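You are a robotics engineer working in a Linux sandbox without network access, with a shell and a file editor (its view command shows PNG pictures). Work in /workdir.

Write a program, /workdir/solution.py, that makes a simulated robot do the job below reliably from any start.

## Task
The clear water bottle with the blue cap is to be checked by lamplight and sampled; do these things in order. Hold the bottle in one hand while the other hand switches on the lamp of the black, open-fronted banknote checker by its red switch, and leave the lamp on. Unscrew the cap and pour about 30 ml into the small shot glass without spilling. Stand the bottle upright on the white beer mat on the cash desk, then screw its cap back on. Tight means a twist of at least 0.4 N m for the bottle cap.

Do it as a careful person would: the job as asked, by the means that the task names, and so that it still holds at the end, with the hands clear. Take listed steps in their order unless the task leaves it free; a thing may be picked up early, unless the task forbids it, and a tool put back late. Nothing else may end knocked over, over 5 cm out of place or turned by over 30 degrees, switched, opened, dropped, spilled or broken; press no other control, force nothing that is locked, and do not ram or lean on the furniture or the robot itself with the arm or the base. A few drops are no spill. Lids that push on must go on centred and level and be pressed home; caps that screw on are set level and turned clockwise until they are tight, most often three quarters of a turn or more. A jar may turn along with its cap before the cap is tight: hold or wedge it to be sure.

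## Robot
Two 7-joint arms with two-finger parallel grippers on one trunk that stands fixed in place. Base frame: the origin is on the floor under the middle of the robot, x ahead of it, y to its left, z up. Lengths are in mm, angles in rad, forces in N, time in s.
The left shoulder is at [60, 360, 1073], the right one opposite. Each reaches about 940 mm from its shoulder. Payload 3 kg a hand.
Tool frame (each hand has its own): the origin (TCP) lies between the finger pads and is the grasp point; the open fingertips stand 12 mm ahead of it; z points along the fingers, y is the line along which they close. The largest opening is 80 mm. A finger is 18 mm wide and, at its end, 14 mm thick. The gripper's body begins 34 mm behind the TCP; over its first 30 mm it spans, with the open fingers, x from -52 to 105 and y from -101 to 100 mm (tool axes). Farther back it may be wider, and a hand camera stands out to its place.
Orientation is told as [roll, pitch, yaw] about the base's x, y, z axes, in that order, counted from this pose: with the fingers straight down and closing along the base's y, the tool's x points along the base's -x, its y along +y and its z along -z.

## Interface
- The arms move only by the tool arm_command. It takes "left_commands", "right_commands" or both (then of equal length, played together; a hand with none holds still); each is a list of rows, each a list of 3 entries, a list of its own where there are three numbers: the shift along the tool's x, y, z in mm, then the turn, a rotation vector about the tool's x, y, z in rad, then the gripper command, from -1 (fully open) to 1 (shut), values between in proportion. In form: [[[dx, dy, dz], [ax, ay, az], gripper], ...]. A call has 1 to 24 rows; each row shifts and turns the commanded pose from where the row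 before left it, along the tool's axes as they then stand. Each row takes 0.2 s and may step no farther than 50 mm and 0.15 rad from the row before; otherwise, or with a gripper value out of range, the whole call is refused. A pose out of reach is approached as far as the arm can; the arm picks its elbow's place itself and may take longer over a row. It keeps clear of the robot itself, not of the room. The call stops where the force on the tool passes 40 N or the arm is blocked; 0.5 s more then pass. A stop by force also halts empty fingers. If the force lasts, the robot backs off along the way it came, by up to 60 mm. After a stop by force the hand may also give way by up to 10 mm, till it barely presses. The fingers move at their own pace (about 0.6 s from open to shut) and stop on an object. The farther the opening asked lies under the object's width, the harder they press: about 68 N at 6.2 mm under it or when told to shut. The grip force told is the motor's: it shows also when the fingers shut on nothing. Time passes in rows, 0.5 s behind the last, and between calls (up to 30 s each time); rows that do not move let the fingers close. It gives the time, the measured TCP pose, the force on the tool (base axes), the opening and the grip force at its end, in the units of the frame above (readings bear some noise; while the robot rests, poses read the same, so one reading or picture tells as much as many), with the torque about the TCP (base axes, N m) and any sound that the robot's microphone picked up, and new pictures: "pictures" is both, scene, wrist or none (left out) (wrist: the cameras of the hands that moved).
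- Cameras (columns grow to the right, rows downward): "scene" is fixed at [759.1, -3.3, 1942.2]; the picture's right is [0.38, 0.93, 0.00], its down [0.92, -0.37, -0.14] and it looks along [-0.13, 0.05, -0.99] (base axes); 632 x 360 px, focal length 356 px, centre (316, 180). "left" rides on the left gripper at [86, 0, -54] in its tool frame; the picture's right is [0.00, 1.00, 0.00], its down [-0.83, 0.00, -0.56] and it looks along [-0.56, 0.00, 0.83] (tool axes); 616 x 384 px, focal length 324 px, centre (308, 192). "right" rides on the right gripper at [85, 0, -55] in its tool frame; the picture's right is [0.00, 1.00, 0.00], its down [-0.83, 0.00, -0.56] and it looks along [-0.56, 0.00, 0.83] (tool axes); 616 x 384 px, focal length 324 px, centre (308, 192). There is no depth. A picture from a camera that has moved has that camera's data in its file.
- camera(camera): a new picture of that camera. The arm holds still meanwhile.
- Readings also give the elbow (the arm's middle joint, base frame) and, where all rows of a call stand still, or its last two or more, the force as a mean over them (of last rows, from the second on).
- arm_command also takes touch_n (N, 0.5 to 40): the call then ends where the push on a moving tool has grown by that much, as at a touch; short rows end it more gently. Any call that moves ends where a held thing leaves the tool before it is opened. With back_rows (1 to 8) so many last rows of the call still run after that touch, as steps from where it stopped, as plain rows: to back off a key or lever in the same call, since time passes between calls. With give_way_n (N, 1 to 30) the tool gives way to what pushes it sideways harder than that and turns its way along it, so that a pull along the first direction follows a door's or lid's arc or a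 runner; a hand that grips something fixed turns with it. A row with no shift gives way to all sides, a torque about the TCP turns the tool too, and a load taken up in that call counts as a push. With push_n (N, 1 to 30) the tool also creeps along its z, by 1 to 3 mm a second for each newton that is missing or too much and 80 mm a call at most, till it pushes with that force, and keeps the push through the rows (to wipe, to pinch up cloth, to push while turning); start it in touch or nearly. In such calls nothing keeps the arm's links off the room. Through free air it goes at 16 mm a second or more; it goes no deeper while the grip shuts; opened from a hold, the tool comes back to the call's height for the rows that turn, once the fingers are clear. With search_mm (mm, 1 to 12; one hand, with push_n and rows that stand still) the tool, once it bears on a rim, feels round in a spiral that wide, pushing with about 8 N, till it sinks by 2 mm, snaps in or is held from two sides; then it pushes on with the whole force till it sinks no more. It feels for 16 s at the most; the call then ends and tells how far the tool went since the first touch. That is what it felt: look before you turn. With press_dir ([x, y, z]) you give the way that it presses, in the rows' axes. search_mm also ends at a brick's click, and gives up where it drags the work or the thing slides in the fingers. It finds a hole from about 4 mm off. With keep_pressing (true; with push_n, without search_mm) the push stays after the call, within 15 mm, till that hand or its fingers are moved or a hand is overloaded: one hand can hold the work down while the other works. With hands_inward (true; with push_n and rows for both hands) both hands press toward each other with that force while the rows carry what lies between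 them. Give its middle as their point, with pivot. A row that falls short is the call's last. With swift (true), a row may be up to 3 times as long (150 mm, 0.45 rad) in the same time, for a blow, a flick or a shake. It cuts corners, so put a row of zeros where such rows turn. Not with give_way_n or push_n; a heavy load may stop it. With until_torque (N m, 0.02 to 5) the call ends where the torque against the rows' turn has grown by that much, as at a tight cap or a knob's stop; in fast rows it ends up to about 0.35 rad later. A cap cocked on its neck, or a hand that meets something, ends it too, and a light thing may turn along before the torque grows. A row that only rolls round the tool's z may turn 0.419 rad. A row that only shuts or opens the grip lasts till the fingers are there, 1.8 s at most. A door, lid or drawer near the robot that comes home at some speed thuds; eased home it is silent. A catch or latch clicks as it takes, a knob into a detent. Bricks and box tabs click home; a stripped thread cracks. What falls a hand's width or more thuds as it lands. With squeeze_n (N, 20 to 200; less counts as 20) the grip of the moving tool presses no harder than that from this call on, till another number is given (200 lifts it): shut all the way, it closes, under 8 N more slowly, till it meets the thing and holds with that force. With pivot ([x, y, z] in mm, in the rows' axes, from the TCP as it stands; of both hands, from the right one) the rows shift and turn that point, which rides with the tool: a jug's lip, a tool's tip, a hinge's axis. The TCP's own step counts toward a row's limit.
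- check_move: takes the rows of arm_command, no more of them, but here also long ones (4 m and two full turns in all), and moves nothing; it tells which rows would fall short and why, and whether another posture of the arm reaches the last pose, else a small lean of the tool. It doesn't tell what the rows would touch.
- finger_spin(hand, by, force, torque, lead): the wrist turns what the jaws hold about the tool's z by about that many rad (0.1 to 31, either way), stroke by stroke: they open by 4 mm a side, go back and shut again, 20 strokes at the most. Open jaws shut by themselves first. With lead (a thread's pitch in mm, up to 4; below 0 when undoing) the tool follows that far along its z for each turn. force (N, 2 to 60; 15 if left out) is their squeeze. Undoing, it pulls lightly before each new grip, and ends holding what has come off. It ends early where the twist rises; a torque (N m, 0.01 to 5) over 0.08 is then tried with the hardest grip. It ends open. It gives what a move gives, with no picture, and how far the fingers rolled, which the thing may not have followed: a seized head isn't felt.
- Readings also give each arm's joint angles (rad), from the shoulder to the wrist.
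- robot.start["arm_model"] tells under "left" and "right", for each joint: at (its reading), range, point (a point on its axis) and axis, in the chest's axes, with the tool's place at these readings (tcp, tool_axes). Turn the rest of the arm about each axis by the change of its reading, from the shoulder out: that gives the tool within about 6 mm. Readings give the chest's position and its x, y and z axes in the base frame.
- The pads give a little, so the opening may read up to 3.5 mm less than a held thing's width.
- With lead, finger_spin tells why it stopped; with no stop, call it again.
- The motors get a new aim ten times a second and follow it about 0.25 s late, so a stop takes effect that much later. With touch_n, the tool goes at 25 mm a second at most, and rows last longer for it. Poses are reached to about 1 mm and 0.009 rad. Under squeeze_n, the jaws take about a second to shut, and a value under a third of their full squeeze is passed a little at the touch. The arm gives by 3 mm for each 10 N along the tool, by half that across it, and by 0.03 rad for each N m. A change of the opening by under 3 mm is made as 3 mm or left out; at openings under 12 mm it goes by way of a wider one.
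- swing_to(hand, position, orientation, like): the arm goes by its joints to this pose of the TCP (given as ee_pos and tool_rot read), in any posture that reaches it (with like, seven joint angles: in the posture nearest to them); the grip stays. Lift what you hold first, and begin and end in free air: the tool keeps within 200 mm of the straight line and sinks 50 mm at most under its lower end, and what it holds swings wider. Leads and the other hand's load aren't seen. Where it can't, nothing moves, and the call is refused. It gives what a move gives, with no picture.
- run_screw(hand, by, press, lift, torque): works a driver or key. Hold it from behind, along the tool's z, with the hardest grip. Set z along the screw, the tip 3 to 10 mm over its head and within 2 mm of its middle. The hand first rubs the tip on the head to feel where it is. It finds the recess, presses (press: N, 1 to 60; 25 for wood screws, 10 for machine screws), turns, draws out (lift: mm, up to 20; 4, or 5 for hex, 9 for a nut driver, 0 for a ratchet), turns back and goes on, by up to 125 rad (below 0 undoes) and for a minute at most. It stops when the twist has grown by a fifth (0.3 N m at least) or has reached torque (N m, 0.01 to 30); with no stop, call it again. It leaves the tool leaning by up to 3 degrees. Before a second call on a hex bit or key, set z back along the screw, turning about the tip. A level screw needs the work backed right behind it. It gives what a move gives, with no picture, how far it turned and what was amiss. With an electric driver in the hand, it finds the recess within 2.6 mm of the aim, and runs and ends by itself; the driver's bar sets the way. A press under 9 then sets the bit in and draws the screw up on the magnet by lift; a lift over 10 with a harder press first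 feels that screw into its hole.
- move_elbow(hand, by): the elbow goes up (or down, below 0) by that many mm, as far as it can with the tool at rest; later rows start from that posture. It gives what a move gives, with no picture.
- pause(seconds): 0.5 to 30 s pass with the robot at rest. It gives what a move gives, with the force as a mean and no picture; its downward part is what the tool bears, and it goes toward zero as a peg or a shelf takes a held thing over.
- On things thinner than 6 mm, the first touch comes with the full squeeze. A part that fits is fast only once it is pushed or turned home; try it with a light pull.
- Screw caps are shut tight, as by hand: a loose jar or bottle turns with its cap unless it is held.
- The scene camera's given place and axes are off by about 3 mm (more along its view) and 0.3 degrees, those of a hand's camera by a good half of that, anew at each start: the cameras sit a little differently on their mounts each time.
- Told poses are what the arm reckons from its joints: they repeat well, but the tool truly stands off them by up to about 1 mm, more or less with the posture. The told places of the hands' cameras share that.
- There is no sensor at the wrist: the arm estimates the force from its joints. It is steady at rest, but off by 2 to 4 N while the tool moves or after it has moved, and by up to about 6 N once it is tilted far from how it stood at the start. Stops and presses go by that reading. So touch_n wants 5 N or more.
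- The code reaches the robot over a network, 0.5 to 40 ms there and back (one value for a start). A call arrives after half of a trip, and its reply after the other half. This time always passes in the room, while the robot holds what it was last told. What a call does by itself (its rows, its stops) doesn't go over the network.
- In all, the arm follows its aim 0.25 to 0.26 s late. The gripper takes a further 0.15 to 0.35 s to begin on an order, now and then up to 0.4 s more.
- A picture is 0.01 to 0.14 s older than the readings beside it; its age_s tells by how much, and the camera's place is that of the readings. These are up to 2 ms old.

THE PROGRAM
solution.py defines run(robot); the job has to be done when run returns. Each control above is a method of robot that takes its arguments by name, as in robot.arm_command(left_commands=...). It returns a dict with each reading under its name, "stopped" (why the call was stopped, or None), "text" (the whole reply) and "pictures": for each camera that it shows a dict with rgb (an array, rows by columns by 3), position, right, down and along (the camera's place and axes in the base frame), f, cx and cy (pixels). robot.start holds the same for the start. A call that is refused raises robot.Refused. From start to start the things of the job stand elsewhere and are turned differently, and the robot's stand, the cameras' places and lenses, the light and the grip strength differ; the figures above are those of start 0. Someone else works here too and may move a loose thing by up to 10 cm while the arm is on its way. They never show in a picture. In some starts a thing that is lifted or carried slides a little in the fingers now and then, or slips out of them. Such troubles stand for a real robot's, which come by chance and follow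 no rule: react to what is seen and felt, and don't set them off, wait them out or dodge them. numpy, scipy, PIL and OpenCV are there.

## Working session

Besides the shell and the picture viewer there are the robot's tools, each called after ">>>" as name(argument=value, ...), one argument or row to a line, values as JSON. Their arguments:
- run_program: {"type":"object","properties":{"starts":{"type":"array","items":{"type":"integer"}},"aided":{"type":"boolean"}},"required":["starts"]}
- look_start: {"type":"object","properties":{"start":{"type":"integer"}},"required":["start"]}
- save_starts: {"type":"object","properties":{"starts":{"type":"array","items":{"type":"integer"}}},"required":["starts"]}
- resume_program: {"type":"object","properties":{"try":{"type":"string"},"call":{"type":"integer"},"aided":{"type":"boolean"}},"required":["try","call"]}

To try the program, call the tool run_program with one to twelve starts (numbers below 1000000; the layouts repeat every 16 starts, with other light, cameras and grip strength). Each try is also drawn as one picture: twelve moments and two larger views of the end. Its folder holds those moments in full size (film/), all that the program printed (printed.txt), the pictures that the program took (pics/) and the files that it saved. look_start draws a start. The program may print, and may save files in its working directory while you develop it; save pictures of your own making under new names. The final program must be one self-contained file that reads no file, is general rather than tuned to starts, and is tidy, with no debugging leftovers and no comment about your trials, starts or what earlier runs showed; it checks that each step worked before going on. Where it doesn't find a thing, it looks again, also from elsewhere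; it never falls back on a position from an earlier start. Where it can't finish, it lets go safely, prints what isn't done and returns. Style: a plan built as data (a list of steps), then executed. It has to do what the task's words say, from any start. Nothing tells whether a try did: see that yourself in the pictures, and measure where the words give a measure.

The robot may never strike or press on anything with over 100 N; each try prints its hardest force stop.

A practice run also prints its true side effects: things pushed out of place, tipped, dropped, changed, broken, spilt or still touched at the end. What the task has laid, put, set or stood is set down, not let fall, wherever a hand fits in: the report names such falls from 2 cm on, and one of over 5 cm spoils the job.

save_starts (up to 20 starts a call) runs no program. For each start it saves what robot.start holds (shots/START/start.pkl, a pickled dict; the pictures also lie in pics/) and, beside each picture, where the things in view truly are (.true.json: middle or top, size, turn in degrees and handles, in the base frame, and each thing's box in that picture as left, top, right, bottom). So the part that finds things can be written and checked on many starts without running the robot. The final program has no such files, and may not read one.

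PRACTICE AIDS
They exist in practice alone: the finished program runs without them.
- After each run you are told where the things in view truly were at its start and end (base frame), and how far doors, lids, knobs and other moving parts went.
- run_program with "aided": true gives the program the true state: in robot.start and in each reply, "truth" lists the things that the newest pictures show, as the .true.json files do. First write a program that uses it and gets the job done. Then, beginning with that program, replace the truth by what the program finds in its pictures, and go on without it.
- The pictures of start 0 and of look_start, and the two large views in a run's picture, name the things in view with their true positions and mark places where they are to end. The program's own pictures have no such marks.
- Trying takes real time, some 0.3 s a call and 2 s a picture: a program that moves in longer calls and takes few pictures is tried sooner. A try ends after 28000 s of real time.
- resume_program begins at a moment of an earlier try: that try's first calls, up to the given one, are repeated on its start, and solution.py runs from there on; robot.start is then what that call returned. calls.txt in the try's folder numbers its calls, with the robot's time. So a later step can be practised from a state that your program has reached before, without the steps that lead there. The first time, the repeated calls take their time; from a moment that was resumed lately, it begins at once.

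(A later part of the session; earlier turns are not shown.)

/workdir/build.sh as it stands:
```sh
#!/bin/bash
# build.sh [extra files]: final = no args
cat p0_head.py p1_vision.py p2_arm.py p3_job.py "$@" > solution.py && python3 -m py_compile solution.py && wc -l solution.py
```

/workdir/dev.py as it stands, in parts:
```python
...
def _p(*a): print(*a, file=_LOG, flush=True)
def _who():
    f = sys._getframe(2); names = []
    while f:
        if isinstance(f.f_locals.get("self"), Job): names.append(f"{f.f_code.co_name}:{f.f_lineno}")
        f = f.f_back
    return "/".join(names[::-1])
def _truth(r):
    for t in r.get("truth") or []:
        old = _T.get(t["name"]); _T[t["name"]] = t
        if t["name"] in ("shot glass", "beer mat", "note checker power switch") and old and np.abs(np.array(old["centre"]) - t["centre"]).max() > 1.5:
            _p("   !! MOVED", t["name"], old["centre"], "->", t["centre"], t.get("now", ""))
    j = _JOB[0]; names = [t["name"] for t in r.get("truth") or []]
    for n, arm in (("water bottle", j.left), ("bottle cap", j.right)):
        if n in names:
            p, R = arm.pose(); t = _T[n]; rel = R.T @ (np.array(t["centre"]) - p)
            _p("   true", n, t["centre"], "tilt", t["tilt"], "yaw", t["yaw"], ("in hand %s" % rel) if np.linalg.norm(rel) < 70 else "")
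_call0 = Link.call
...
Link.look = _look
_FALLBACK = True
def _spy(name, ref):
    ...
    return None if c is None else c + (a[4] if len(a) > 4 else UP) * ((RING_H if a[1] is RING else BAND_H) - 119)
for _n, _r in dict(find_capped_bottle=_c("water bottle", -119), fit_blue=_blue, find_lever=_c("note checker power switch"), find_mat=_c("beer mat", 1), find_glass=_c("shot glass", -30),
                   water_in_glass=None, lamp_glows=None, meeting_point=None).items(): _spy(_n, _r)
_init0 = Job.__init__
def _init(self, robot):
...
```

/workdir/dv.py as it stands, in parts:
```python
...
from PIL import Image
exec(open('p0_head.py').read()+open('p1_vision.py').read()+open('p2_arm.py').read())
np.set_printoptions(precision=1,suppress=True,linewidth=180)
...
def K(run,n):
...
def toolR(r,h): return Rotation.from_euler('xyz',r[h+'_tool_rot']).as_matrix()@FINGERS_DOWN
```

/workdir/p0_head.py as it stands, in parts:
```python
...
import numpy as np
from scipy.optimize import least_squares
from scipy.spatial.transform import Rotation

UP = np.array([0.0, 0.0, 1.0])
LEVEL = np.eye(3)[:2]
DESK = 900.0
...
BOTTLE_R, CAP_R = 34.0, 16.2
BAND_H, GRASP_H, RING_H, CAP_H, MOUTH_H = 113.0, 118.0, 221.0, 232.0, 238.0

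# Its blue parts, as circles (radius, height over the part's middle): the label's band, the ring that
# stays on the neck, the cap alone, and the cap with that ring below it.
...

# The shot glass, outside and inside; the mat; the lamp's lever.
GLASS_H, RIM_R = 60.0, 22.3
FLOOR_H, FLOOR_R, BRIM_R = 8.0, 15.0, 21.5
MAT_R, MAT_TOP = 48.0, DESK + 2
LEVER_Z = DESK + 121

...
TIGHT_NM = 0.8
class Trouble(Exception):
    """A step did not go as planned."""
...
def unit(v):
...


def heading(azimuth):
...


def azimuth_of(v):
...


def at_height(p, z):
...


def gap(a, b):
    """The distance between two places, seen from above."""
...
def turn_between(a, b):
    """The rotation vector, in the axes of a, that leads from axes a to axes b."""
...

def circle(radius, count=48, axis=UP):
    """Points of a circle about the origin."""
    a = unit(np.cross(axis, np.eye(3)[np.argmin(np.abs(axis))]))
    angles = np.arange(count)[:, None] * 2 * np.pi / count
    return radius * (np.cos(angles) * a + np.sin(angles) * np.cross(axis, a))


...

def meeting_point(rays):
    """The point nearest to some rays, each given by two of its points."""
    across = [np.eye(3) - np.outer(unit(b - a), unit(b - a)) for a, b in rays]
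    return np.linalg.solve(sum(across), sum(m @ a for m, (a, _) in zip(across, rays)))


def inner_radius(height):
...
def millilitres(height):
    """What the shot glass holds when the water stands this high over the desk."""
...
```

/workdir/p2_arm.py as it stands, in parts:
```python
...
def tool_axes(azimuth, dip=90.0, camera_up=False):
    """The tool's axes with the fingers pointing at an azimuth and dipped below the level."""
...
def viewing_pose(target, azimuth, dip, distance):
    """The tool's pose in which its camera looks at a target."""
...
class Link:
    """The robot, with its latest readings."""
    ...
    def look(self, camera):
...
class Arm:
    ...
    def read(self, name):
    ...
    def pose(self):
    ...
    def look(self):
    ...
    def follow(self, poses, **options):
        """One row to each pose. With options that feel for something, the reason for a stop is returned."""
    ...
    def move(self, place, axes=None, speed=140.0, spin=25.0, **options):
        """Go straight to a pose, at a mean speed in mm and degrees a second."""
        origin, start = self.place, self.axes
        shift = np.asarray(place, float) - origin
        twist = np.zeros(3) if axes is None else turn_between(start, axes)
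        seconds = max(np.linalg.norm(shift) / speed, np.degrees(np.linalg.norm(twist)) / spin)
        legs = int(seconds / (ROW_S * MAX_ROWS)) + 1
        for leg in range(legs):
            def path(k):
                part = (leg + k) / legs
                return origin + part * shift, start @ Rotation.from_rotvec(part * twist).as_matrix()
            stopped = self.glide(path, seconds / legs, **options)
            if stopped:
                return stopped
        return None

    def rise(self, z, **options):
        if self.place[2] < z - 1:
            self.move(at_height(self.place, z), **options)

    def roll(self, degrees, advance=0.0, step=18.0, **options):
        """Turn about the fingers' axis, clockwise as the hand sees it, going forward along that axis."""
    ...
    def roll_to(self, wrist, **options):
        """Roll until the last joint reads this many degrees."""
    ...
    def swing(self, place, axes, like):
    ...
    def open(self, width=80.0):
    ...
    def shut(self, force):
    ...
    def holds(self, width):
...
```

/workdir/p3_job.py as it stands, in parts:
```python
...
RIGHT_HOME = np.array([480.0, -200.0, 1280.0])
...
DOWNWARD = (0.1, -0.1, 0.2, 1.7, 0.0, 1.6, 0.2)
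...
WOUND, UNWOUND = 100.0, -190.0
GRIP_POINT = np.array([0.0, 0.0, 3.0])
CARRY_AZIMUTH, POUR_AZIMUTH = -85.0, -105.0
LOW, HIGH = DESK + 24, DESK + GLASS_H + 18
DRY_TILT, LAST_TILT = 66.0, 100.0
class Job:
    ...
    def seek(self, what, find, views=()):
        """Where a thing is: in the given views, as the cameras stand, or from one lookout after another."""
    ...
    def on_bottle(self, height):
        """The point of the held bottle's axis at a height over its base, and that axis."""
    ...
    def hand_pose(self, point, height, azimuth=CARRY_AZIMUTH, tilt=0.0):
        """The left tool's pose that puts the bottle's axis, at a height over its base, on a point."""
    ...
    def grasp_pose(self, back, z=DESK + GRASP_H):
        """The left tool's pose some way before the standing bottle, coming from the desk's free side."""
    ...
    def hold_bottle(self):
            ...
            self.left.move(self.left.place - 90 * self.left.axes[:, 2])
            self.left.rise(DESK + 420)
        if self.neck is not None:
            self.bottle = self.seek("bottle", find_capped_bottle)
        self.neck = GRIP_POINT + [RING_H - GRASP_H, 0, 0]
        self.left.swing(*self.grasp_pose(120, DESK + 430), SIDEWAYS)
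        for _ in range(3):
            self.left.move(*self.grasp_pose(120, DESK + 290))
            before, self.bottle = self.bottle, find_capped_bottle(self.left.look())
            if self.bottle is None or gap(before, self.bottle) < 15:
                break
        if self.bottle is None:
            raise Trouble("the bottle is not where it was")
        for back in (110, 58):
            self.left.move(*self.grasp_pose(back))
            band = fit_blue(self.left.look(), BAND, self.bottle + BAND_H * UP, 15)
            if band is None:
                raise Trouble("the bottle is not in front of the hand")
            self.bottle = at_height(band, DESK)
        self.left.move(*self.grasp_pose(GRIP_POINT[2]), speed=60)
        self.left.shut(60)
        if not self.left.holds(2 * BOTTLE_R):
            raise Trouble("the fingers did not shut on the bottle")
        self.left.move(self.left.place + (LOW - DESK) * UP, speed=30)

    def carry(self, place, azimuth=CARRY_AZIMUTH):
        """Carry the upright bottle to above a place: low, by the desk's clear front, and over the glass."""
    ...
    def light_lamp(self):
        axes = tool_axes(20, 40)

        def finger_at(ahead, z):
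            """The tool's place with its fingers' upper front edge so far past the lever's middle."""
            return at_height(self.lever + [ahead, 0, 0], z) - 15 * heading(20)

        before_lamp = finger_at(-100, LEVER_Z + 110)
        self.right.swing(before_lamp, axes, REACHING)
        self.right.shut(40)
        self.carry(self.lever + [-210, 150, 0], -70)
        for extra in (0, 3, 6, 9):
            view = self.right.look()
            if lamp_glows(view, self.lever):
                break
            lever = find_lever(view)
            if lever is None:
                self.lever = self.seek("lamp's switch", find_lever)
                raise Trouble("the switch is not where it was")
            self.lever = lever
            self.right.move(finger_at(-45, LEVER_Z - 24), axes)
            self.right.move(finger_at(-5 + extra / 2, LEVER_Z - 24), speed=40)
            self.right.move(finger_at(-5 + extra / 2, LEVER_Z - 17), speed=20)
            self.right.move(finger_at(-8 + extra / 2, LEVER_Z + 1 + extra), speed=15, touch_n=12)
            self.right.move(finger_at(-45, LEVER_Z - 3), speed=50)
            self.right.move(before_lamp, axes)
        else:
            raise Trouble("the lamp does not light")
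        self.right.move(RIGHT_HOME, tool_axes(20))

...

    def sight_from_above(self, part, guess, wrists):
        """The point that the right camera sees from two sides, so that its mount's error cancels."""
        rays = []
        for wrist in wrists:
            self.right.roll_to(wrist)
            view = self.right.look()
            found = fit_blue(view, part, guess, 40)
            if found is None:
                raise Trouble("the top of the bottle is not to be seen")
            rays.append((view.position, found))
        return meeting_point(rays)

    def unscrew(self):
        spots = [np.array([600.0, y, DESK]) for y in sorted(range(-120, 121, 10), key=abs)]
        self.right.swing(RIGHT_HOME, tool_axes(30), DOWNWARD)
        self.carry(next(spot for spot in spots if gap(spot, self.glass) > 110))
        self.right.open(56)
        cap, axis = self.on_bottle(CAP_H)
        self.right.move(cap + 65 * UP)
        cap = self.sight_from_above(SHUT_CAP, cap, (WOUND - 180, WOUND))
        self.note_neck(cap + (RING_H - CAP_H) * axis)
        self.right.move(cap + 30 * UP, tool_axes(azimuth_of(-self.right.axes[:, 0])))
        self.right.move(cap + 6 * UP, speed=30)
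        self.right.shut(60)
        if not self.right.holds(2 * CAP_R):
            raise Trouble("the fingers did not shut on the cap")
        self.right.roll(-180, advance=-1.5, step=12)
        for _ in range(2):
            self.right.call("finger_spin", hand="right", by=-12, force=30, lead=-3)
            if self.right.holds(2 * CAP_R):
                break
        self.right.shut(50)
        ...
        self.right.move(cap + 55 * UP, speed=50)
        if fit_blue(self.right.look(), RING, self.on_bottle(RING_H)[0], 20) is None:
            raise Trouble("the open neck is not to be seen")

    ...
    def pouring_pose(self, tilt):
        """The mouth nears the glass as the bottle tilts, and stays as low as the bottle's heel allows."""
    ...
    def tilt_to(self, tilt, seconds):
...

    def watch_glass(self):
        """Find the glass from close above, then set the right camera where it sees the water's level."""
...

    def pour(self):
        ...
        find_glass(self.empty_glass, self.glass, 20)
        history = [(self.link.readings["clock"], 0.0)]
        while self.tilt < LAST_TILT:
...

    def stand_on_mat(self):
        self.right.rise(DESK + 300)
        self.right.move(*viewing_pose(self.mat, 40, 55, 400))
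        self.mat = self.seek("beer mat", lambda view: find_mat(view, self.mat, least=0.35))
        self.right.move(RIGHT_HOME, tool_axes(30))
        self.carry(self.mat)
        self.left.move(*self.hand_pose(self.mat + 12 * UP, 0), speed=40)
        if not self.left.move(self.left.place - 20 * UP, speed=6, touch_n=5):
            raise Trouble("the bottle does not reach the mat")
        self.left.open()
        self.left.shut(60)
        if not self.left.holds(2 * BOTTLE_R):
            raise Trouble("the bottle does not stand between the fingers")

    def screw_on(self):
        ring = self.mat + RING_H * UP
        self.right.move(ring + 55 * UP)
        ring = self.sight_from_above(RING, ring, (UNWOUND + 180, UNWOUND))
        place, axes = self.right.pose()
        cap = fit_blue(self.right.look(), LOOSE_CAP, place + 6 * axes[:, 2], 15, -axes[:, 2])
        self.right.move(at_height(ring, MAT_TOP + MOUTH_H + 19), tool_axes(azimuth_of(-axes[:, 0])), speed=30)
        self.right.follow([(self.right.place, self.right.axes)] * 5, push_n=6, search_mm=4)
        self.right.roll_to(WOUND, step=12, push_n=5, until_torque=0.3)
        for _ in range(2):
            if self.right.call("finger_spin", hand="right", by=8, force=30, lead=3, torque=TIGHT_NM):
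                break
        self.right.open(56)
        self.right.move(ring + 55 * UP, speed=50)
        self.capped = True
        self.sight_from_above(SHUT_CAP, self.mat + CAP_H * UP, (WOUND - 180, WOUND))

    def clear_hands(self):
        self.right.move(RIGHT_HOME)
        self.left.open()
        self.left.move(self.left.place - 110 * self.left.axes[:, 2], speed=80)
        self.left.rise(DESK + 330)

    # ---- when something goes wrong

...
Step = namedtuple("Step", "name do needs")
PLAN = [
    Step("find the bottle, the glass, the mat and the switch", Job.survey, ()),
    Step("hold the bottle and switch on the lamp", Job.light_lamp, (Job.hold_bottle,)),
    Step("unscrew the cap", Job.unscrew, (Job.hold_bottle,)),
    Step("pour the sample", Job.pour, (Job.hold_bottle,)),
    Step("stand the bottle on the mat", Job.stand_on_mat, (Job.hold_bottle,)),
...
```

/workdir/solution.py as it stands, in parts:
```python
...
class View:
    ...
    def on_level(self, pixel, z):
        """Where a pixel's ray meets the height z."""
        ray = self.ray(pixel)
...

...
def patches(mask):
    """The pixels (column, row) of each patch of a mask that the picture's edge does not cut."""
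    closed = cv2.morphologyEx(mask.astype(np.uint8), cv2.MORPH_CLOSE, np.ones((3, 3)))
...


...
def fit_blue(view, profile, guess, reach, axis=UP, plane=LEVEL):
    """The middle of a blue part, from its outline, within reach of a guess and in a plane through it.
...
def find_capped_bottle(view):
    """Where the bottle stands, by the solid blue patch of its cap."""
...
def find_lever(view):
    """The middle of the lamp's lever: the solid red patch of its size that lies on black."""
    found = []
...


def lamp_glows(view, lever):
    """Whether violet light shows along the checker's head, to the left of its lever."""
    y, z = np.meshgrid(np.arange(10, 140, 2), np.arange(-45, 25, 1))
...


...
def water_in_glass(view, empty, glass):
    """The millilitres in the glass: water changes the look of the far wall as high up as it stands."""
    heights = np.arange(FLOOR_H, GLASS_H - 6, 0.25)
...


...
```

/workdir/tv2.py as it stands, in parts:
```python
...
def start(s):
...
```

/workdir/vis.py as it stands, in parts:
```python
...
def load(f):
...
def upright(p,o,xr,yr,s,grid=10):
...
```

View /workdir/v/m4.png

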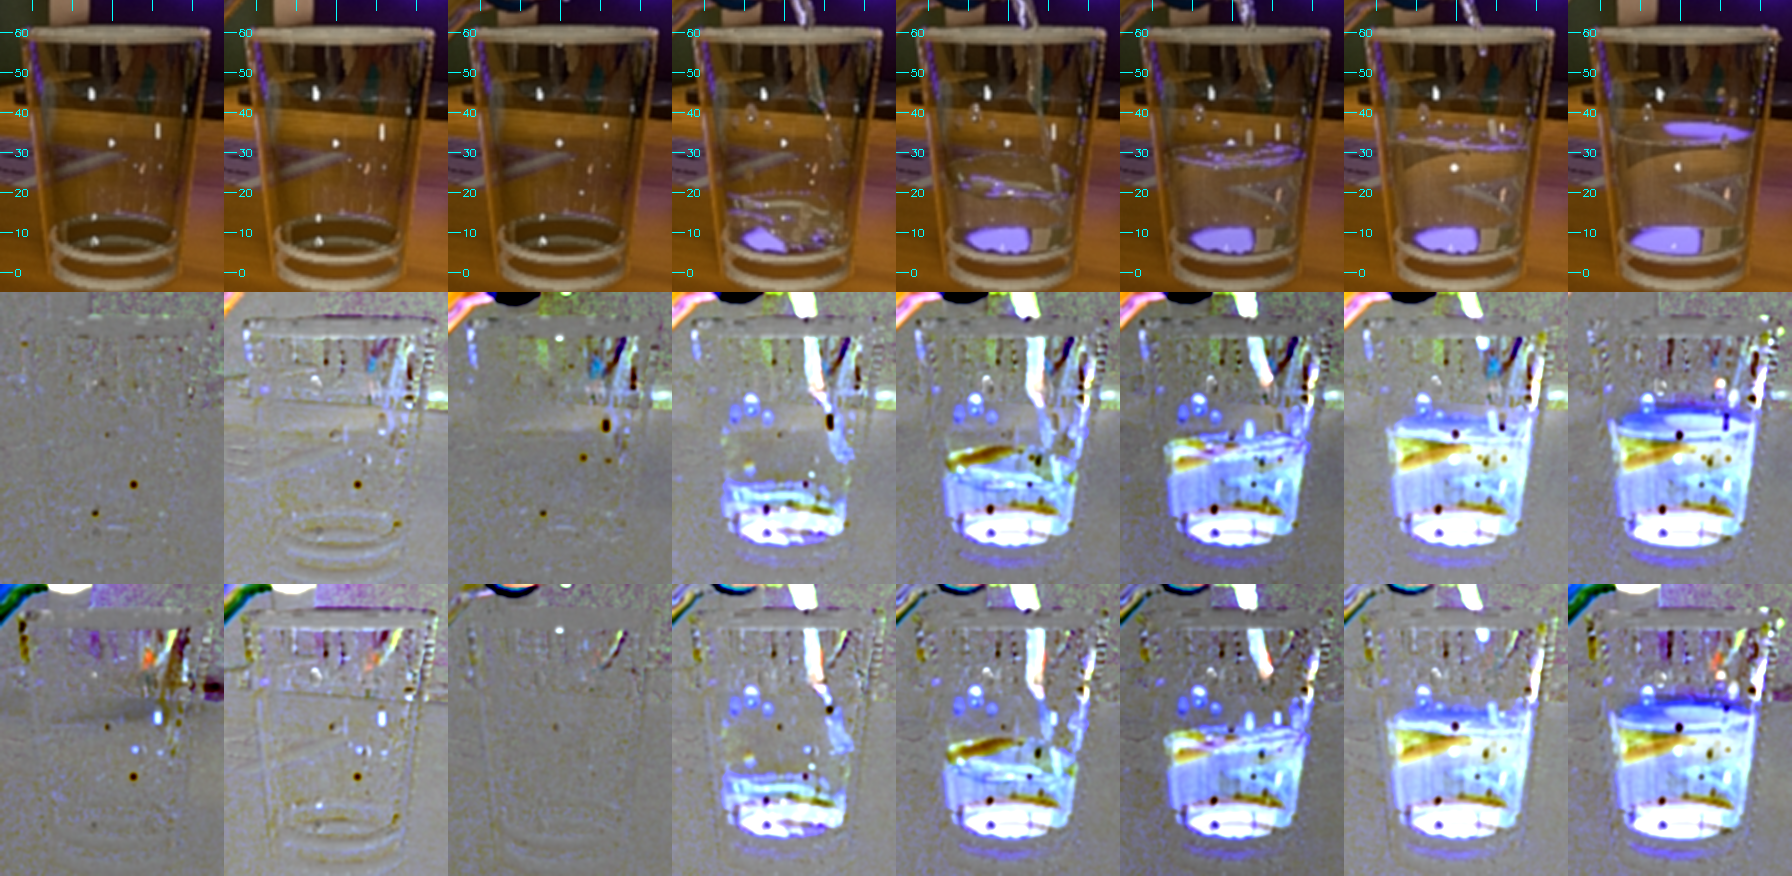

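```bash
cd /workdir && python3 - <<'E'
s=open('p0_head.py').read()
a=s.index('# Its blue parts'); b=s.index('# The shot glass, outside')
s=s[:a]+s[b:]
s=s.replace('LEVER_Z = DESK + 121','LEVER_Z = DESK + 124.5')
a=s.index('def circle'); b=s.index('def meeting_point')
s=s[:a]+s[b:]
open('p0_head.py','w').write(s)
E
cat > p1_vision.py <<'E'


# ---------------------------------------------------------------- seeing

# A round mark by which a thing is found: the tone that it shows, its radius, the width of its line (none
# for the edge of a solid patch), how many degrees of it show on either side of its nearest point, the
# heights of its near and far halves, and the least score that counts as a sighting.
Mark = namedtuple("Mark", "tone radius line arc heights least")
MAT = Mark("white", MAT_R, 0, 175, (0, 0), 0.6)
RIM = Mark("pale", RIM_R, 2.0, 175, (0, 0), 0.6)
BAND = Mark("blue", BOTTLE_R, 6.0, 65, (0, 0), 0.5)
RING = Mark("blue", 15.2, 2.8, 85, (0, 0), 0.5)
SHUT_CAP = Mark("blue", CAP_R, 0, 175, (-12, 7), 0.6)
LOOSE_CAP = Mark("blue", CAP_R, 0, 175, (-7.5, 7), 0.6)


class View:
    """A picture with its camera, and the tones that pick out the things of the job."""

    def __init__(self, picture):
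        self.position = np.asarray(picture["position"], float)
        self.axes = np.array([picture["right"], picture["down"], picture["along"]], float)
        self.f = float(picture["f"])
        self.centre = np.array([picture["cx"], picture["cy"]], float) - 0.5
        self.rgb = cv2.GaussianBlur(np.asarray(picture["rgb"], np.float32), (0, 0), 0.6)
        self.log = np.log(self.rgb + 8)
        r, g, b = cv2.split(self.log)
        pale = np.minimum(np.minimum(r, g), b)
        blue = (g - r > 0.0) & (b - r > 0.3) & (b - g > 0.08)
        # Each tone: a measure in units of a clear contrast, and where the colour is truly that.
        self.tones = {"white": (pale / 0.8, pale > 4.3), "pale": (pale / 0.3, pale > 3.0),
                      "blue": ((b - 1.5 * r) / 0.8, cv2.dilate(blue.astype(np.uint8), np.ones((3, 3))))}
        self.blue = blue
        self.red = (r - g > 1.0) & (r - b > 1.0) & (r > 3.9)
        self.violet = (b - g > 0.5) & (b - r > 0.2) & (b > 4.8)

    def project(self, points):
        q = (np.asarray(points, float) - self.position) @ self.axes.T
        return self.centre + self.f * q[..., :2] / np.maximum(q[..., 2:], 1e-3)

    def on_level(self, pixel, z):
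        """Where a pixel's ray meets the height z."""
        ray = np.append((np.asarray(pixel) - self.centre) / self.f, 1) @ self.axes
        return self.position + ray * (z - self.position[2]) / min(ray[2], -1e-3)

    def pixel_size(self, place):
        return max((place - self.position) @ self.axes[2], 50) / self.f

    def sample(self, image, points):
        return at_pixels(image, self.project(points))


def at_pixels(image, uv):
    """An image's values at a table of pixels; NaN outside the picture."""
    return cv2.remap(image.astype(np.float32, copy=False), uv.astype(np.float32), None,
                     cv2.INTER_LINEAR, borderValue=(np.nan,) * 4)


def patches(mask):
    """The pixels (column, row) of each patch of a mask that the picture's edge does not cut."""
    count, labels, stats, _ = cv2.connectedComponentsWithStats(mask.astype(np.uint8))
    return [np.argwhere(labels == k)[:, ::-1].astype(np.float32)
            for k, (x, y, w, h, area) in enumerate(stats)
            if k and area >= 12 and x and y and x + w < mask.shape[1] and y + h < mask.shape[0]]


def is_solid(pixels):
    return len(pixels) > 0.8 * cv2.contourArea(cv2.convexHull(pixels))


def mark_scores(view, mark, centres, axis):
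    """For each of some centres, the share of a mark's outline that shows there."""
    toward = np.cross(axis, np.cross(view.position - centres, axis))
    toward = (toward / (np.linalg.norm(toward, axis=1, keepdims=True) + 1e-9))[:, None]
    aside = np.cross(axis, toward)
    angles = np.radians(np.linspace(-mark.arc, mark.arc, 36))[:, None]
    cos, sin = np.cos(angles), np.sin(angles)
    points = centres[:, None] + mark.radius * (cos * toward + sin * aside) + np.where(cos > 0, *mark.heights) * axis
    uv = view.project(points)
    along = view.project(points + cos * aside - sin * toward) - uv
    outward = along[..., ::-1] * [-1, 1] / (np.linalg.norm(along, axis=2, keepdims=True) + 1e-9)
    outward *= np.sign((view.position - centres) @ axis)[:, None, None] * max(
        1.5, (mark.line / 2 + 1.1) / view.pixel_size(centres.mean(axis=0)))
    measure, true_colour = view.tones[mark.tone]
    inner, outer = at_pixels(measure, uv - outward), at_pixels(measure, uv + outward)
    contrast = at_pixels(measure, uv) - np.maximum(inner, outer) if mark.line else inner - outer
    coloured = at_pixels(true_colour, uv if mark.line else uv - outward)
    return np.nan_to_num(np.tanh(contrast).clip(-0.3) * (0.3 + 0.7 * coloured)).mean(axis=1)


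def find_mark(view, mark, guess, reach, axis=UP, plane=LEVEL):
    """The centre of a mark, in a plane through a guess and within reach of it; None if it does not show."""
    def grid(middle, half_width, step):
        steps = np.arange(-half_width, half_width + step / 2, step)
        return middle + np.stack(np.meshgrid(steps, steps), axis=-1).reshape(-1, 2) @ plane

    centres = grid(guess, reach, 1.0 if reach < 50 else 2.0)
    centres = centres[(centres[:, 0] > DESK_FRONT) & (centres[:, 0] < DESK_BACK)]
    scores = np.concatenate([mark_scores(view, mark, part, axis)
                             for part in np.array_split(centres, len(centres) // 5000 + 1)])
    centres = grid(centres[np.argmax(scores)], 3, 0.25)
    scores = mark_scores(view, mark, centres, axis)
    view.score = scores.max()
    if scores.max() < mark.least:
        return None
    return np.average(centres, axis=0, weights=(scores - 0.93 * scores.max()).clip(0))


def find_lever(view):
    """The middle of the lamp's lever: the solid red patch of its size that lies on black."""
    found = []
    for pixels in patches(view.red):
        place = view.on_level(pixels.mean(axis=0), LEVER_Z)
        area = len(pixels) * view.pixel_size(place) ** 2
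        if 800 < place[0] < 1100 and abs(place[1]) < 350 and 300 < area < 2000 and is_solid(pixels):
            x0, y0 = np.maximum(pixels.min(axis=0) - 4, 0).astype(int)
            x1, y1 = (pixels.max(axis=0) + 5).astype(int)
            found.append((np.percentile(view.rgb[y0:y1, x0:x1].max(axis=2), 20), place))
    darkness, place = min(found, key=lambda f: f[0], default=(255, None))
    return place if darkness < 60 else None


def lamp_glows(view, lever):
    """Whether violet light shows along the checker's head, to the left of its lever."""
    y, z = np.meshgrid(np.arange(10, 140, 2), np.arange(-48, 22, 1))
    return np.nansum(view.sample(view.violet, lever + np.stack([np.full(y.shape, 12), y, z], axis=-1))) > 60


def water_in_glass(view, empty, glass):
    """The millilitres in the glass: water changes the look of the far wall as high up as it stands."""
    heights = np.arange(FLOOR_H, GLASS_H - 6, 0.25)
    away = azimuth_of(glass - view.position)
    arc = np.array([heading(away + a) for a in np.linspace(-50, 50, 31)])
    wall = glass + heights[:, None, None] * UP + inner_radius(heights)[:, None, None] * arc
    exposure = np.median(view.log - empty.log, axis=(0, 1))
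    change = np.abs(view.sample(view.log, wall) - empty.sample(empty.log, wall) - exposure).max(axis=2)
    wet = (change > 0.2).mean(axis=1)
    return millilitres(heights[np.argmax(np.append(0, np.cumsum(wet - 0.5)[:-1]))])
E
sed -i 's/^DESK_AREA = .*/DESK_FRONT, DESK_BACK = 520.0, 900.0/' p0_head.py
cat > tv3.py <<'E'
from dv import *
def P(f):
    p,t,r=pickle.load(open('runs/'+f+'.pkl','rb')); return View(p),{x['name']:np.array(x['centre']) for x in t or []},r
def show(tag,v,mark,c,reach,*a):
    g=c+np.array([4,4])@(a[1] if len(a)>1 else LEVEL); p=find_mark(v,mark,g,reach,*a); print(tag,None if p is None else p-c,round(float(v.score),2))
for f in ['003_start0/c1','003_start0/c2']:
    v,T,r=P(f); show(f,v,SHUT_CAP,T['bottle cap'],40)
for n in (4,30,32,127,129): d=K(10,n); show('cap%d'%n,View(d['pic']),SHUT_CAP,d['T']['bottle cap'],40)
for f in ['004_start0/u1','004_start0/u2']:
    v,T,r=P(f); show(f,v,RING,T['water bottle']+[0,0,102],30); show('loose',v,LOOSE_CAP,T['bottle cap'],15)
for n in (41,115,117): d=K(10,n); show('ring%d'%n,View(d['pic']),RING,d['T']['water bottle']+[0,0,102],30); show('loose',View(d['pic']),LOOSE_CAP,d['T']['bottle cap'],15)
for n in (6,8): d=K(10,n); show('band%d'%n,View(d['pic']),BAND,d['T']['water bottle']+[0,0,-6],30)
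for n in (46,53): d=K(10,n); show('rim%d'%n,View(d['pic']),RIM,d['T']['shot glass']+[0,0,30],30)
d=K(10,104); show('mat',View(d['pic']),MAT,d['T']['beer mat']+[0,0,1],130)
e,T,r=P('007_start0/g0'); gl=np.array([698,-93,900.]); show('rim low',e,RIM,gl+60*UP,30)
for n in ['t0','p4','end2']:
    v,T,r=P('007_start0/'+n); R=toolR(r,'left'); ring=r['left_ee_pos']+R@[103,0,3]
    show('%s %.1f'%(n,water_in_glass(v,e,gl)),v,RING,ring,30,R[:,0],np.array([heading(-105),UP]))
e=View(K(10,53)['pic']); print([round(water_in_glass(View(K(10,n)['pic']),e,np.array([678.5,-129,900])),1) for n in (54,80,88,90,92,94,96,99)])
print(find_lever(View(K(10,15)['pic'])),find_lever(P('002_start2/r1')[0]))
for s in range(16):
    st=pickle.load(open(f'shots/{s}/start.pkl','rb')); T={}
    for c in ('scene','left','right'):
        for t in json.load(open(f'shots/{s}/pics/000_{c}.true.json'))['things']: T[t['name']]=np.array(t['centre'])
    V=[View(st['pictures'][c]) for c in ('right','left','scene')]; t0=time.time()
    print(s,[[(None if (p:=find_mark(v,m,np.array([700,50,z]),450)) is None else round(gap(p,T[n])),round(float(v.score),2)) for v in V] for m,z,n in ((SHUT_CAP,1132,'water bottle'),(RIM,960,'shot glass'),(MAT,902,'beer mat'))],round(time.time()-t0,1))
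E
python3 tv3.py
```

```text
003_start0/c1 [ 2.  -0.3  0. ] 0.91
003_start0/c2 [-0.8 -1.4  0. ] 1.0
cap4 [ 1.6 -3.8  0. ] 0.97
cap30 [ 1.  -0.6  0. ] 0.84
cap32 [ 0.7 -1.3  0. ] 0.98
cap127 [0.1 0.1 0. ] 0.94
cap129 [ 0.8 -0.7  0. ] 0.96
004_start0/u1 [0.9 1.  0. ] 0.96
loose [1.3 0.6 0. ] 0.98
004_start0/u2 [0.5 1.5 0. ] 0.89
loose [1.2 0.8 0. ] 0.98
ring41 [ 1.  -0.8  0. ] 0.98
loose [0.7 0.6 0. ] 0.97
ring115 [ 1. -0.  0.] 0.98
loose [ 0.1 -1.2  0. ] 1.0
ring117 [ 0.1 -0.3  0. ] 0.96
loose [0.8 0.6 0. ] 0.89
band6 [ 0.3 -1.5  0. ] 0.77
band8 [ 0.9 -1.5  0. ] 0.53
rim46 [ 1. -0.  0.] 0.83
rim53 [ 0.3 -0.5  0. ] 0.76
mat [2.  0.4 0. ] 0.97
rim low [2.5 0.  0. ] 0.88
t0 11.8 [-0.3 -1.3  2. ] 0.87
p4 36.6 [-0.4 -1.5  1.9] 0.91
end2 38.7 [-0.2 -0.8  1.9] 0.9
[np.float64(0.0), np.float64(0.0), np.float64(0.0), np.float64(6.6), np.float64(15.0), np.float64(19.1), np.float64(25.9), np.float64(29.5)]
[ 961.3 -100.  1024.5] [ 962.1 -100.9 1024.5]
0 [[(2, 0.95), (3, 0.99), (12, 0.99)], [(2, 0.85), (5, 0.94), (11, 0.96)], [(3, 0.96), (3, 0.97), (12, 0.97)]] 3.3
1 [[(None, 0.32), (4, 0.9), (3, 1.0)], [(2, 0.79), (None, 0.09), (2, 0.93)], [(2, 0.97), (None, 0.54), (2, 0.98)]] 2.9
2 [[(None, 0.39), (None, 0.54), (2, 1.0)], [(1, 0.87), (3, 0.96), (3, 0.97)], [(2, 0.97), (2, 0.97), (4, 0.97)]] 2.9
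3 [[(4, 0.95), (6, 0.92), (7, 0.96)], [(1, 0.89), (4, 0.83), (10, 0.94)], [(0, 0.97), (5, 0.86), (9, 0.97)]] 2.9
4 [[(None, 0.32), (1, 0.98), (1, 0.99)], [(3, 0.81), (2, 0.88), (2, 0.95)], [(3, 0.96), (1, 0.98), (2, 0.98)]] 3.2
5 [[(7, 0.81), (7, 0.96), (4, 1.0)], [(2, 0.87), (2, 0.89), (None, 0.53)], [(2, 0.97), (2, 0.98), (4, 0.98)]] 3.0
6 [[(None, 0.55), (2, 0.98), (11, 0.99)], [(1, 0.94), (3, 0.89), (10, 0.86)], [(2, 0.98), (3, 0.97), (10, 0.96)]] 3.0
7 [[(None, 0.43), (2, 0.95), (5, 0.98)], [(1, 0.95), (4, 0.8), (9, 0.95)], [(2, 0.98), (5, 0.98), (9, 0.98)]] 2.9
8 [[(None, 0.39), (1, 0.94), (4, 0.99)], [(0, 0.9), (None, 0.09), (6, 0.9)], [(0, 0.93), (1, 0.95), (5, 0.98)]] 3.3
9 [[(None, 0.37), (3, 0.91), (1, 1.0)], [(0, 0.91), (None, 0.2), (5, 0.86)], [(1, 0.98), (4, 0.97), (4, 0.95)]] 3.0
10 [[(None, 0.37), (2, 0.81), (10, 0.99)], [(4, 0.62), (7, 0.86), (6, 0.92)], [(5, 0.94), (5, 0.96), (7, 0.97)]] 3.0
11 [[(None, 0.4), (5, 0.92), (4, 0.97)], [(2, 0.97), (6, 0.68), (6, 0.94)], [(3, 0.93), (5, 0.96), (7, 0.94)]] 3.0
12 [[(None, 0.38), (2, 0.91), (6, 0.92)], [(2, 0.9), (None, 0.12), (2, 0.87)], [(3, 0.96), (4, 0.89), (4, 0.97)]] 3.0
13 [[(None, 0.42), (2, 0.93), (4, 0.99)], [(2, 0.91), (None, 0.08), (None, 0.33)], [(3, 0.98), (5, 0.95), (5, 0.97)]] 3.0
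14 [[(None, 0.34), (3, 0.95), (6, 0.98)], [(1, 0.79), (4, 0.68), (6, 0.96)], [(1, 0.95), (None, 0.48), (7, 0.96)]] 3.0
15 [[(None, 0.41), (1, 0.94), (3, 0.99)], [(4, 0.92), (3, 0.93), (6, 0.9)], [(4, 0.97), (2, 0.96), (5, 0.97)]] 2.9
```

```bash
cd /workdir && cat >> dv.py <<'E'
def ringpts(c,r,n=60):
    a=np.arange(n)[:,None]*2*np.pi/n; return np.asarray(c,float)+r*np.c_[np.cos(a),np.sin(a),0*a]
def zoomglass(pic,gl,levels=(),s=9,gain=1.6,xr=(-27,27),yr=(-8,68)):
    v=View(pic); im=np.clip(upright(pic,gl,xr,yr,s)*gain,0,255).astype(np.uint8)
    d=unit(at_height(gl-v.position,0)); e=np.array([d[1],-d[0],0])
    for h,r,col in levels:
        for p in ringpts(gl+h*UP,r,40):
            t=((gl-v.position)@d)/((p-v.position)@d); q=v.position+t*(p-v.position)-gl
            cv2.circle(im,(int((q@e-xr[0])*s),int((yr[1]-q[2])*s)),1,col,-1)
    return im
E
cat > tv6.py <<'E'
from dv import *
gl=np.array([678.3,-129.5,900.]); p=K(10,99)['pic']; print(p['position'])
G=(0,255,0);Y=(255,255,0)
ims=[zoomglass(K(10,53)['pic'],gl,[(8,15,G),(60,22.3,G),(0,16.5,Y)]),zoomglass(p,gl,[(36,inner_radius(36),G)])]
p=pickle.load(open('runs/007_start0/end2.pkl','rb'))[0]; gl=np.array([699,-93,900.])
ims+=[zoomglass(p,gl,[(45,inner_radius(45),G)]),zoomglass(pickle.load(open('runs/006_start0/g0.pkl','rb'))[0],gl,[(8,15,G),(60,22.3,G),(0,16.5,Y)])]
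grid(ims,4,'v/m4.png')
E
python3 tv6.py
```

```text
[ 532.9 -202.6  964.3]
```

View /workdir/v/m4.png

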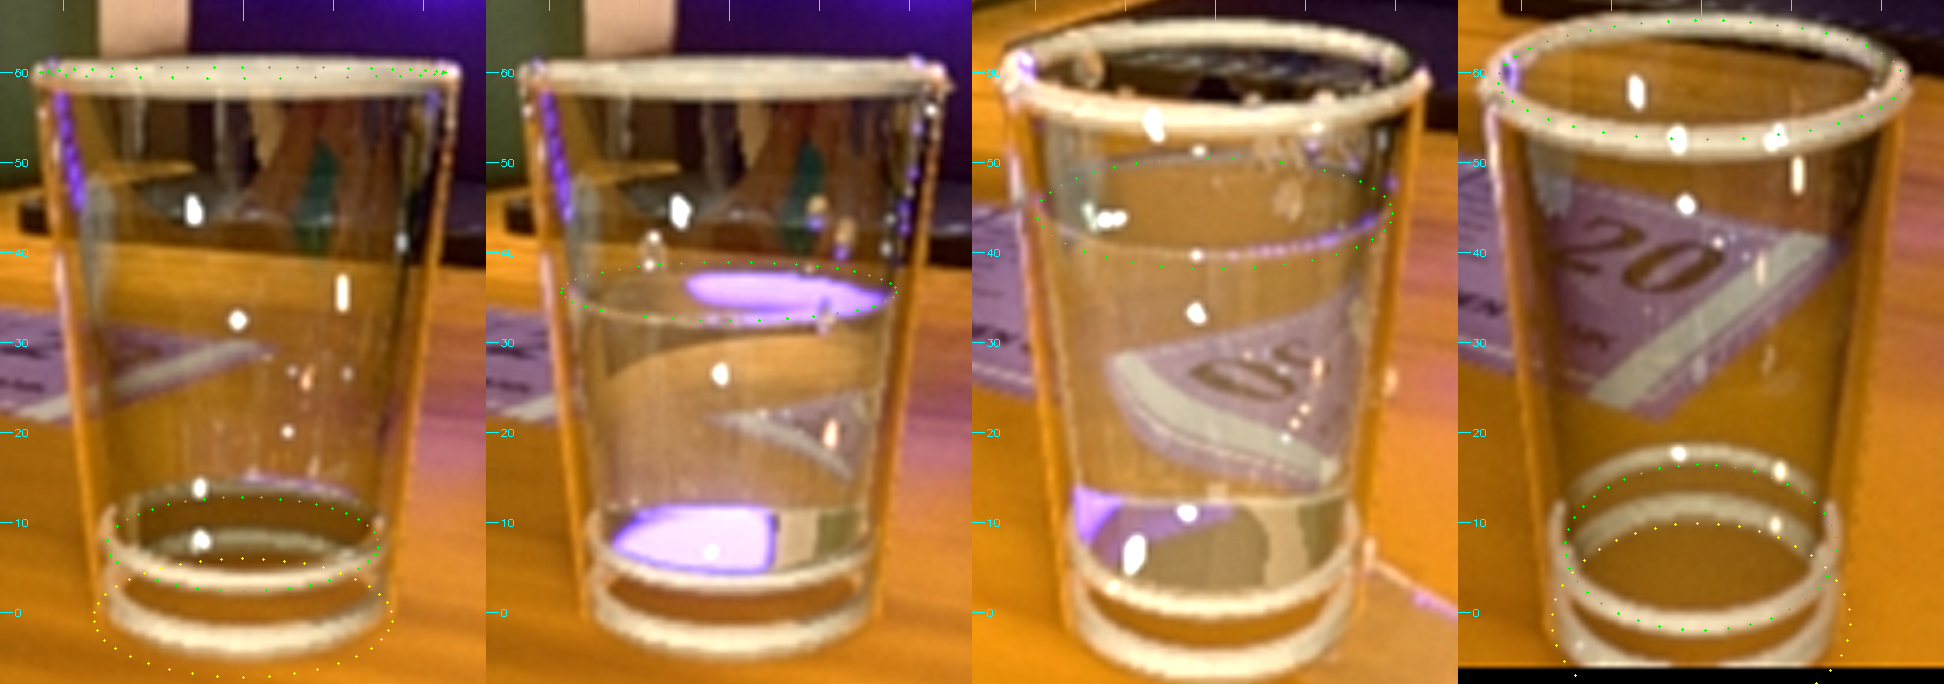

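```bash
cd /workdir && python3 - <<'E'
s=open('p0_head.py').read()
s=s.replace('FLOOR_H, FLOOR_R, BRIM_R = 8.0, 15.0, 21.5','FLOOR_H, FLOOR_R, BRIM_R = 9.0, 15.0, 21.2').replace('from scipy.optimize import least_squares\n','')
open('p0_head.py','w').write(s)
s=open('p1_vision.py').read()
s=s.replace('(-12, 7), 0.6)','(-12, 7), 0.68)').replace('65, (0, 0), 0.5)','65, (0, 0), 0.4)')
s=s.replace('''def find_lever''','''def find_on_desk(view, mark, height, near=None, reach=130):
    """Where a thing stands that shows a mark at a height: near a place, or anywhere on the desk."""
    if near is None:
        near, reach = (700, 50), 450
    found = find_mark(view, mark, at_height(near, DESK + height), reach)
    return None if found is None else at_height(found, DESK)


def find_bottle(view, *where):
    return find_on_desk(view, SHUT_CAP, CAP_H, *where)


def find_glass(view, *where):
    return find_on_desk(view, RIM, GLASS_H, *where)


def find_mat(view, *where):
    return find_on_desk(view, MAT, MAT_H, *where)


def find_lever''',1)
open('p1_vision.py','w').write(s)
s=open('p0_head.py').read()
s=s.replace('MAT_R, MAT_TOP = 48.0, DESK + 2','MAT_R, MAT_H = 48.0, 2.0')
open('p0_head.py','w').write(s)
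s=open('p2_arm.py').read()
s=s.replace('''        origin, start = self.place, self.axes
        shift''','''        self.place, self.axes = origin, start = self.pose()
        shift''')
s=s.replace('''        twist = np.zeros(3) if axes is None else turn_between(start, axes)
''','''        twist = turn_between(start, axes)
''').replace('''        self.place, self.axes = origin, start = self.pose()
''','''        axes = self.axes if axes is None else axes
        self.place, self.axes = origin, start = self.pose()
''')
s=s.replace('''    def rise(self''','''    def settle(self, place, axes=None, **options):
        """Move, and make up for what the arm is still off by."""
        self.move(place, axes, **options)
        for _ in range(2):
            if np.linalg.norm(self.pose()[0] - place) > 0.8:
                self.move(place)

    def rise(self''')
open('p2_arm.py','w').write(s)

s=open('p3_job.py').read()
s=s.replace('find_capped_bottle(self.left.look())','find_bottle(self.left.look(), self.bottle)').replace('find_capped_bottle','find_bottle')
s=s.replace('''        for back in (110, 58):
            self.left.move(*self.grasp_pose(back))
            band = fit_blue(self.left.look(), BAND, self.bottle + BAND_H * UP, 15)
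            if band is None:
                raise Trouble("the bottle is not in front of the hand")
            self.bottle = at_height(band, DESK)
''','''        for back in (110, 70):
            self.left.move(*self.grasp_pose(back))
            self.bottle = find_on_desk(self.left.look(), BAND, BAND_H, self.bottle, 15)
            if self.bottle is None:
                raise Trouble("the bottle is not in front of the hand")
''')
s=s.replace('''finger_at(-45, LEVER_Z - 24), axes)''','''finger_at(-48, LEVER_Z - 27), axes)''').replace('finger_at(-5 + extra / 2, LEVER_Z - 24)','finger_at(-5 + extra / 2, LEVER_Z - 27)').replace('LEVER_Z - 17','LEVER_Z - 20').replace('LEVER_Z + 1 + extra','LEVER_Z - 2 + extra').replace('finger_at(-45, LEVER_Z - 3)','finger_at(-48, LEVER_Z - 6)')
s=s.replace('found = fit_blue(view, part, guess, 40)','found = find_mark(view, mark, guess, 30)').replace('def sight_from_above(self, part,','def sight_from_above(self, mark,')
s=s.replace('fit_blue(self.right.look(), RING','find_mark(self.right.look(), RING')
s=s.replace('self.right.move(cap + 30 * UP, tool_axes','self.right.settle(cap + 30 * UP, tool_axes')
a=s.index('    def watch_glass'); b=s.index('        history = [')
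s=s[:a]+'''    def watching_pose(self, height):
        """The right camera beside the glass, clear of the bottle, looking nearly level at a height over it."""
        return viewing_pose(self.glass + height * UP, np.interp(self.glass[0], [600, 650], [45, 27]), 4, 165)

    def pour(self):
        self.right.roll_to(10)
        self.right.move(at_height(RIGHT_HOME, self.right.place[2]))
        self.right.swing(RIGHT_HOME, tool_axes(30), DOWNWARD)
        self.right.move(*viewing_pose(self.glass + 40 * UP, 35, 45, 260))
        self.glass = self.seek("shot glass", lambda view: find_glass(view, self.glass))
        self.right.move(*self.watching_pose(135))
        self.carry(self.glass - 110 * heading(POUR_AZIMUTH))
        self.left.move(*self.pouring_pose(0), speed=40)
        self.tilt_to(35, 3)
        self.tilt_to(DRY_TILT, 4)
        view = self.right.look()
        ring, axis = self.on_bottle(RING_H)
        find_mark(view, RING, ring, 30, axis, np.array([heading(POUR_AZIMUTH), UP]))
        find_glass(view, self.glass, 20)
        self.right.move(*self.watching_pose(82))
        self.empty_glass = self.right.look()
'''+s[b:]
a=s.index('    def stand_on_mat'); b=s.index('    def clear_hands')
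s=s[:a]+'''    def stand_on_mat(self):
        self.right.rise(DESK + 300)
        self.right.move(*viewing_pose(self.mat, 40, 55, 400))
        self.mat = self.seek("beer mat", lambda view: find_mat(view, self.mat))
        self.right.move(RIGHT_HOME, tool_axes(30))
        self.carry(self.mat)
        self.left.settle(*self.hand_pose(at_height(self.mat, LOW), 0), speed=40)
        if not self.left.move(self.left.place - 32 * UP, speed=8, touch_n=5):
            raise Trouble("the bottle does not reach the mat")
        self.left.open()
        self.neck = GRIP_POINT + [RING_H - GRASP_H, 0, 0]
        self.left.move(*self.hand_pose(self.mat + MAT_H * UP, 0), speed=30)
        self.left.shut(60)
        if not self.left.holds(2 * BOTTLE_R):
            raise Trouble("the bottle does not stand between the fingers")

    def screw_on(self):
        foot = self.mat + MAT_H * UP
        self.right.move(foot + (RING_H + 55) * UP)
        ring = self.sight_from_above(RING, foot + RING_H * UP, (UNWOUND + 180, UNWOUND))
        place, axes = self.right.pose()
        cap = find_mark(self.right.look(), LOOSE_CAP, place + 6 * axes[:, 2], 15, -axes[:, 2])
        self.right.settle(at_height(ring, foot[2] + MOUTH_H + 19), tool_axes(azimuth_of(-axes[:, 0])), speed=30)
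        self.right.follow([(self.right.place, self.right.axes)] * 5, push_n=6, search_mm=4)
        self.right.roll_to(WOUND, step=12, push_n=5, until_torque=0.25)
        for _ in range(3):
            self.right.open(44)
            self.right.roll_to(WOUND - 130)
            self.right.shut(200)
            self.right.look()
            self.right.roll(120, step=5, until_torque=TIGHT_NM)
            self.right.look()
        self.right.open(56)
        self.right.move(ring + 55 * UP, speed=50)
        self.capped = True
        self.sight_from_above(SHUT_CAP, foot + CAP_H * UP, (WOUND - 180, WOUND))

'''+s[b:]
open('p3_job.py','w').write(s)

s=open('dev.py').read()
a=s.index('_FALLBACK = True'); b=s.index('_init0 =')
s=s[:a]+'''_NAMES = {id(m): n for n, m in list(globals().items()) if isinstance(m, Mark)}
_find0 = find_mark
def find_mark(view, mark, guess, reach, axis=UP, plane=LEVEL):
    v = _find0(view, mark, guess, reach, axis, plane); n = _NAMES.get(id(mark), "?")
    thing, dz = dict(MAT=("beer mat", 1), RIM=("shot glass", 30), BAND=("water bottle", BAND_H - 119), RING=("water bottle", RING_H - 119)).get(n, ("bottle cap", 0))
    err = v - _T[thing]["centre"] - dz * axis if v is not None and thing in _T else ""
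    _p("    find", n, v, "score %.2f" % getattr(view, "score", -1), "err", err); return v
def _spy(name):
    f0 = globals()[name]
    def f(*a, **k):
        v = f0(*a, **k); _p("   ", name, np.round(np.array(v, float), 1) if v is not None else None); return v
    globals()[name] = f
for _n in ("find_lever", "water_in_glass", "lamp_glows", "meeting_point"): _spy(_n)
_WATCH = False
'''+s[b:]
s=s.replace('''    return s
Link.call''','''    if _WATCH: _N[0] += 1; _truth(self.robot.camera(camera="scene"))
    return s
Link.call''')
s=s.replace('''        if isinstance(f.f_locals.get("self"), Job): names''','''        if isinstance(f.f_locals.get("self"), Job) and f.f_code.co_name not in ("fresh_views", "<genexpr>"): names''')
s=s.replace('''            _p("   true", n, t["centre"], "tilt", t["tilt"], "yaw", t["yaw"], ("in hand %s" % rel) if np.linalg.norm(rel) < 70 else "")''','''            out += [n[-6:], np.array(t["centre"], int), "tilt", t["tilt"], "yaw", t["yaw"], ("in hand %s" % rel) if np.linalg.norm(rel) < 40 else ""]
    if out: _p("   true", *out)''').replace('j = _JOB[0]; names =','out = []; j = _JOB[0]; names =')
open('dev.py','w').write(s)
E
cat > x2.py <<'E'
ATTEMPTS = 2
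_WATCH = True
def _dry(job):
    self = job
    self.right.roll_to(10)
    self.right.move(at_height(RIGHT_HOME, self.right.place[2]))
    self.right.swing(RIGHT_HOME, tool_axes(30), DOWNWARD)
    self.right.move(*viewing_pose(self.glass + 40 * UP, 35, 45, 260))
    self.glass = self.seek("shot glass", lambda view: find_glass(view, self.glass))
    self.right.move(*self.watching_pose(135))
    self.carry(self.glass - 110 * heading(POUR_AZIMUTH))
    self.left.move(*self.pouring_pose(0), speed=40)
    self.right.look()
    self.tilt_to(35, 3)
    self.tilt_to(DRY_TILT, 4)
    view = self.right.look()
    ring, axis = self.on_bottle(RING_H)
    find_mark(view, RING, ring, 30, axis, np.array([heading(POUR_AZIMUTH), UP]))
    find_glass(view, self.glass, 20)
    self.right.move(*self.watching_pose(82))
    self.right.look()
    self.tilt_to(0, 4.8)
PLAN[3] = Step("dry", _dry, ())
E
./build.sh dev.py x2.py
```

```text
826 solution.py
```

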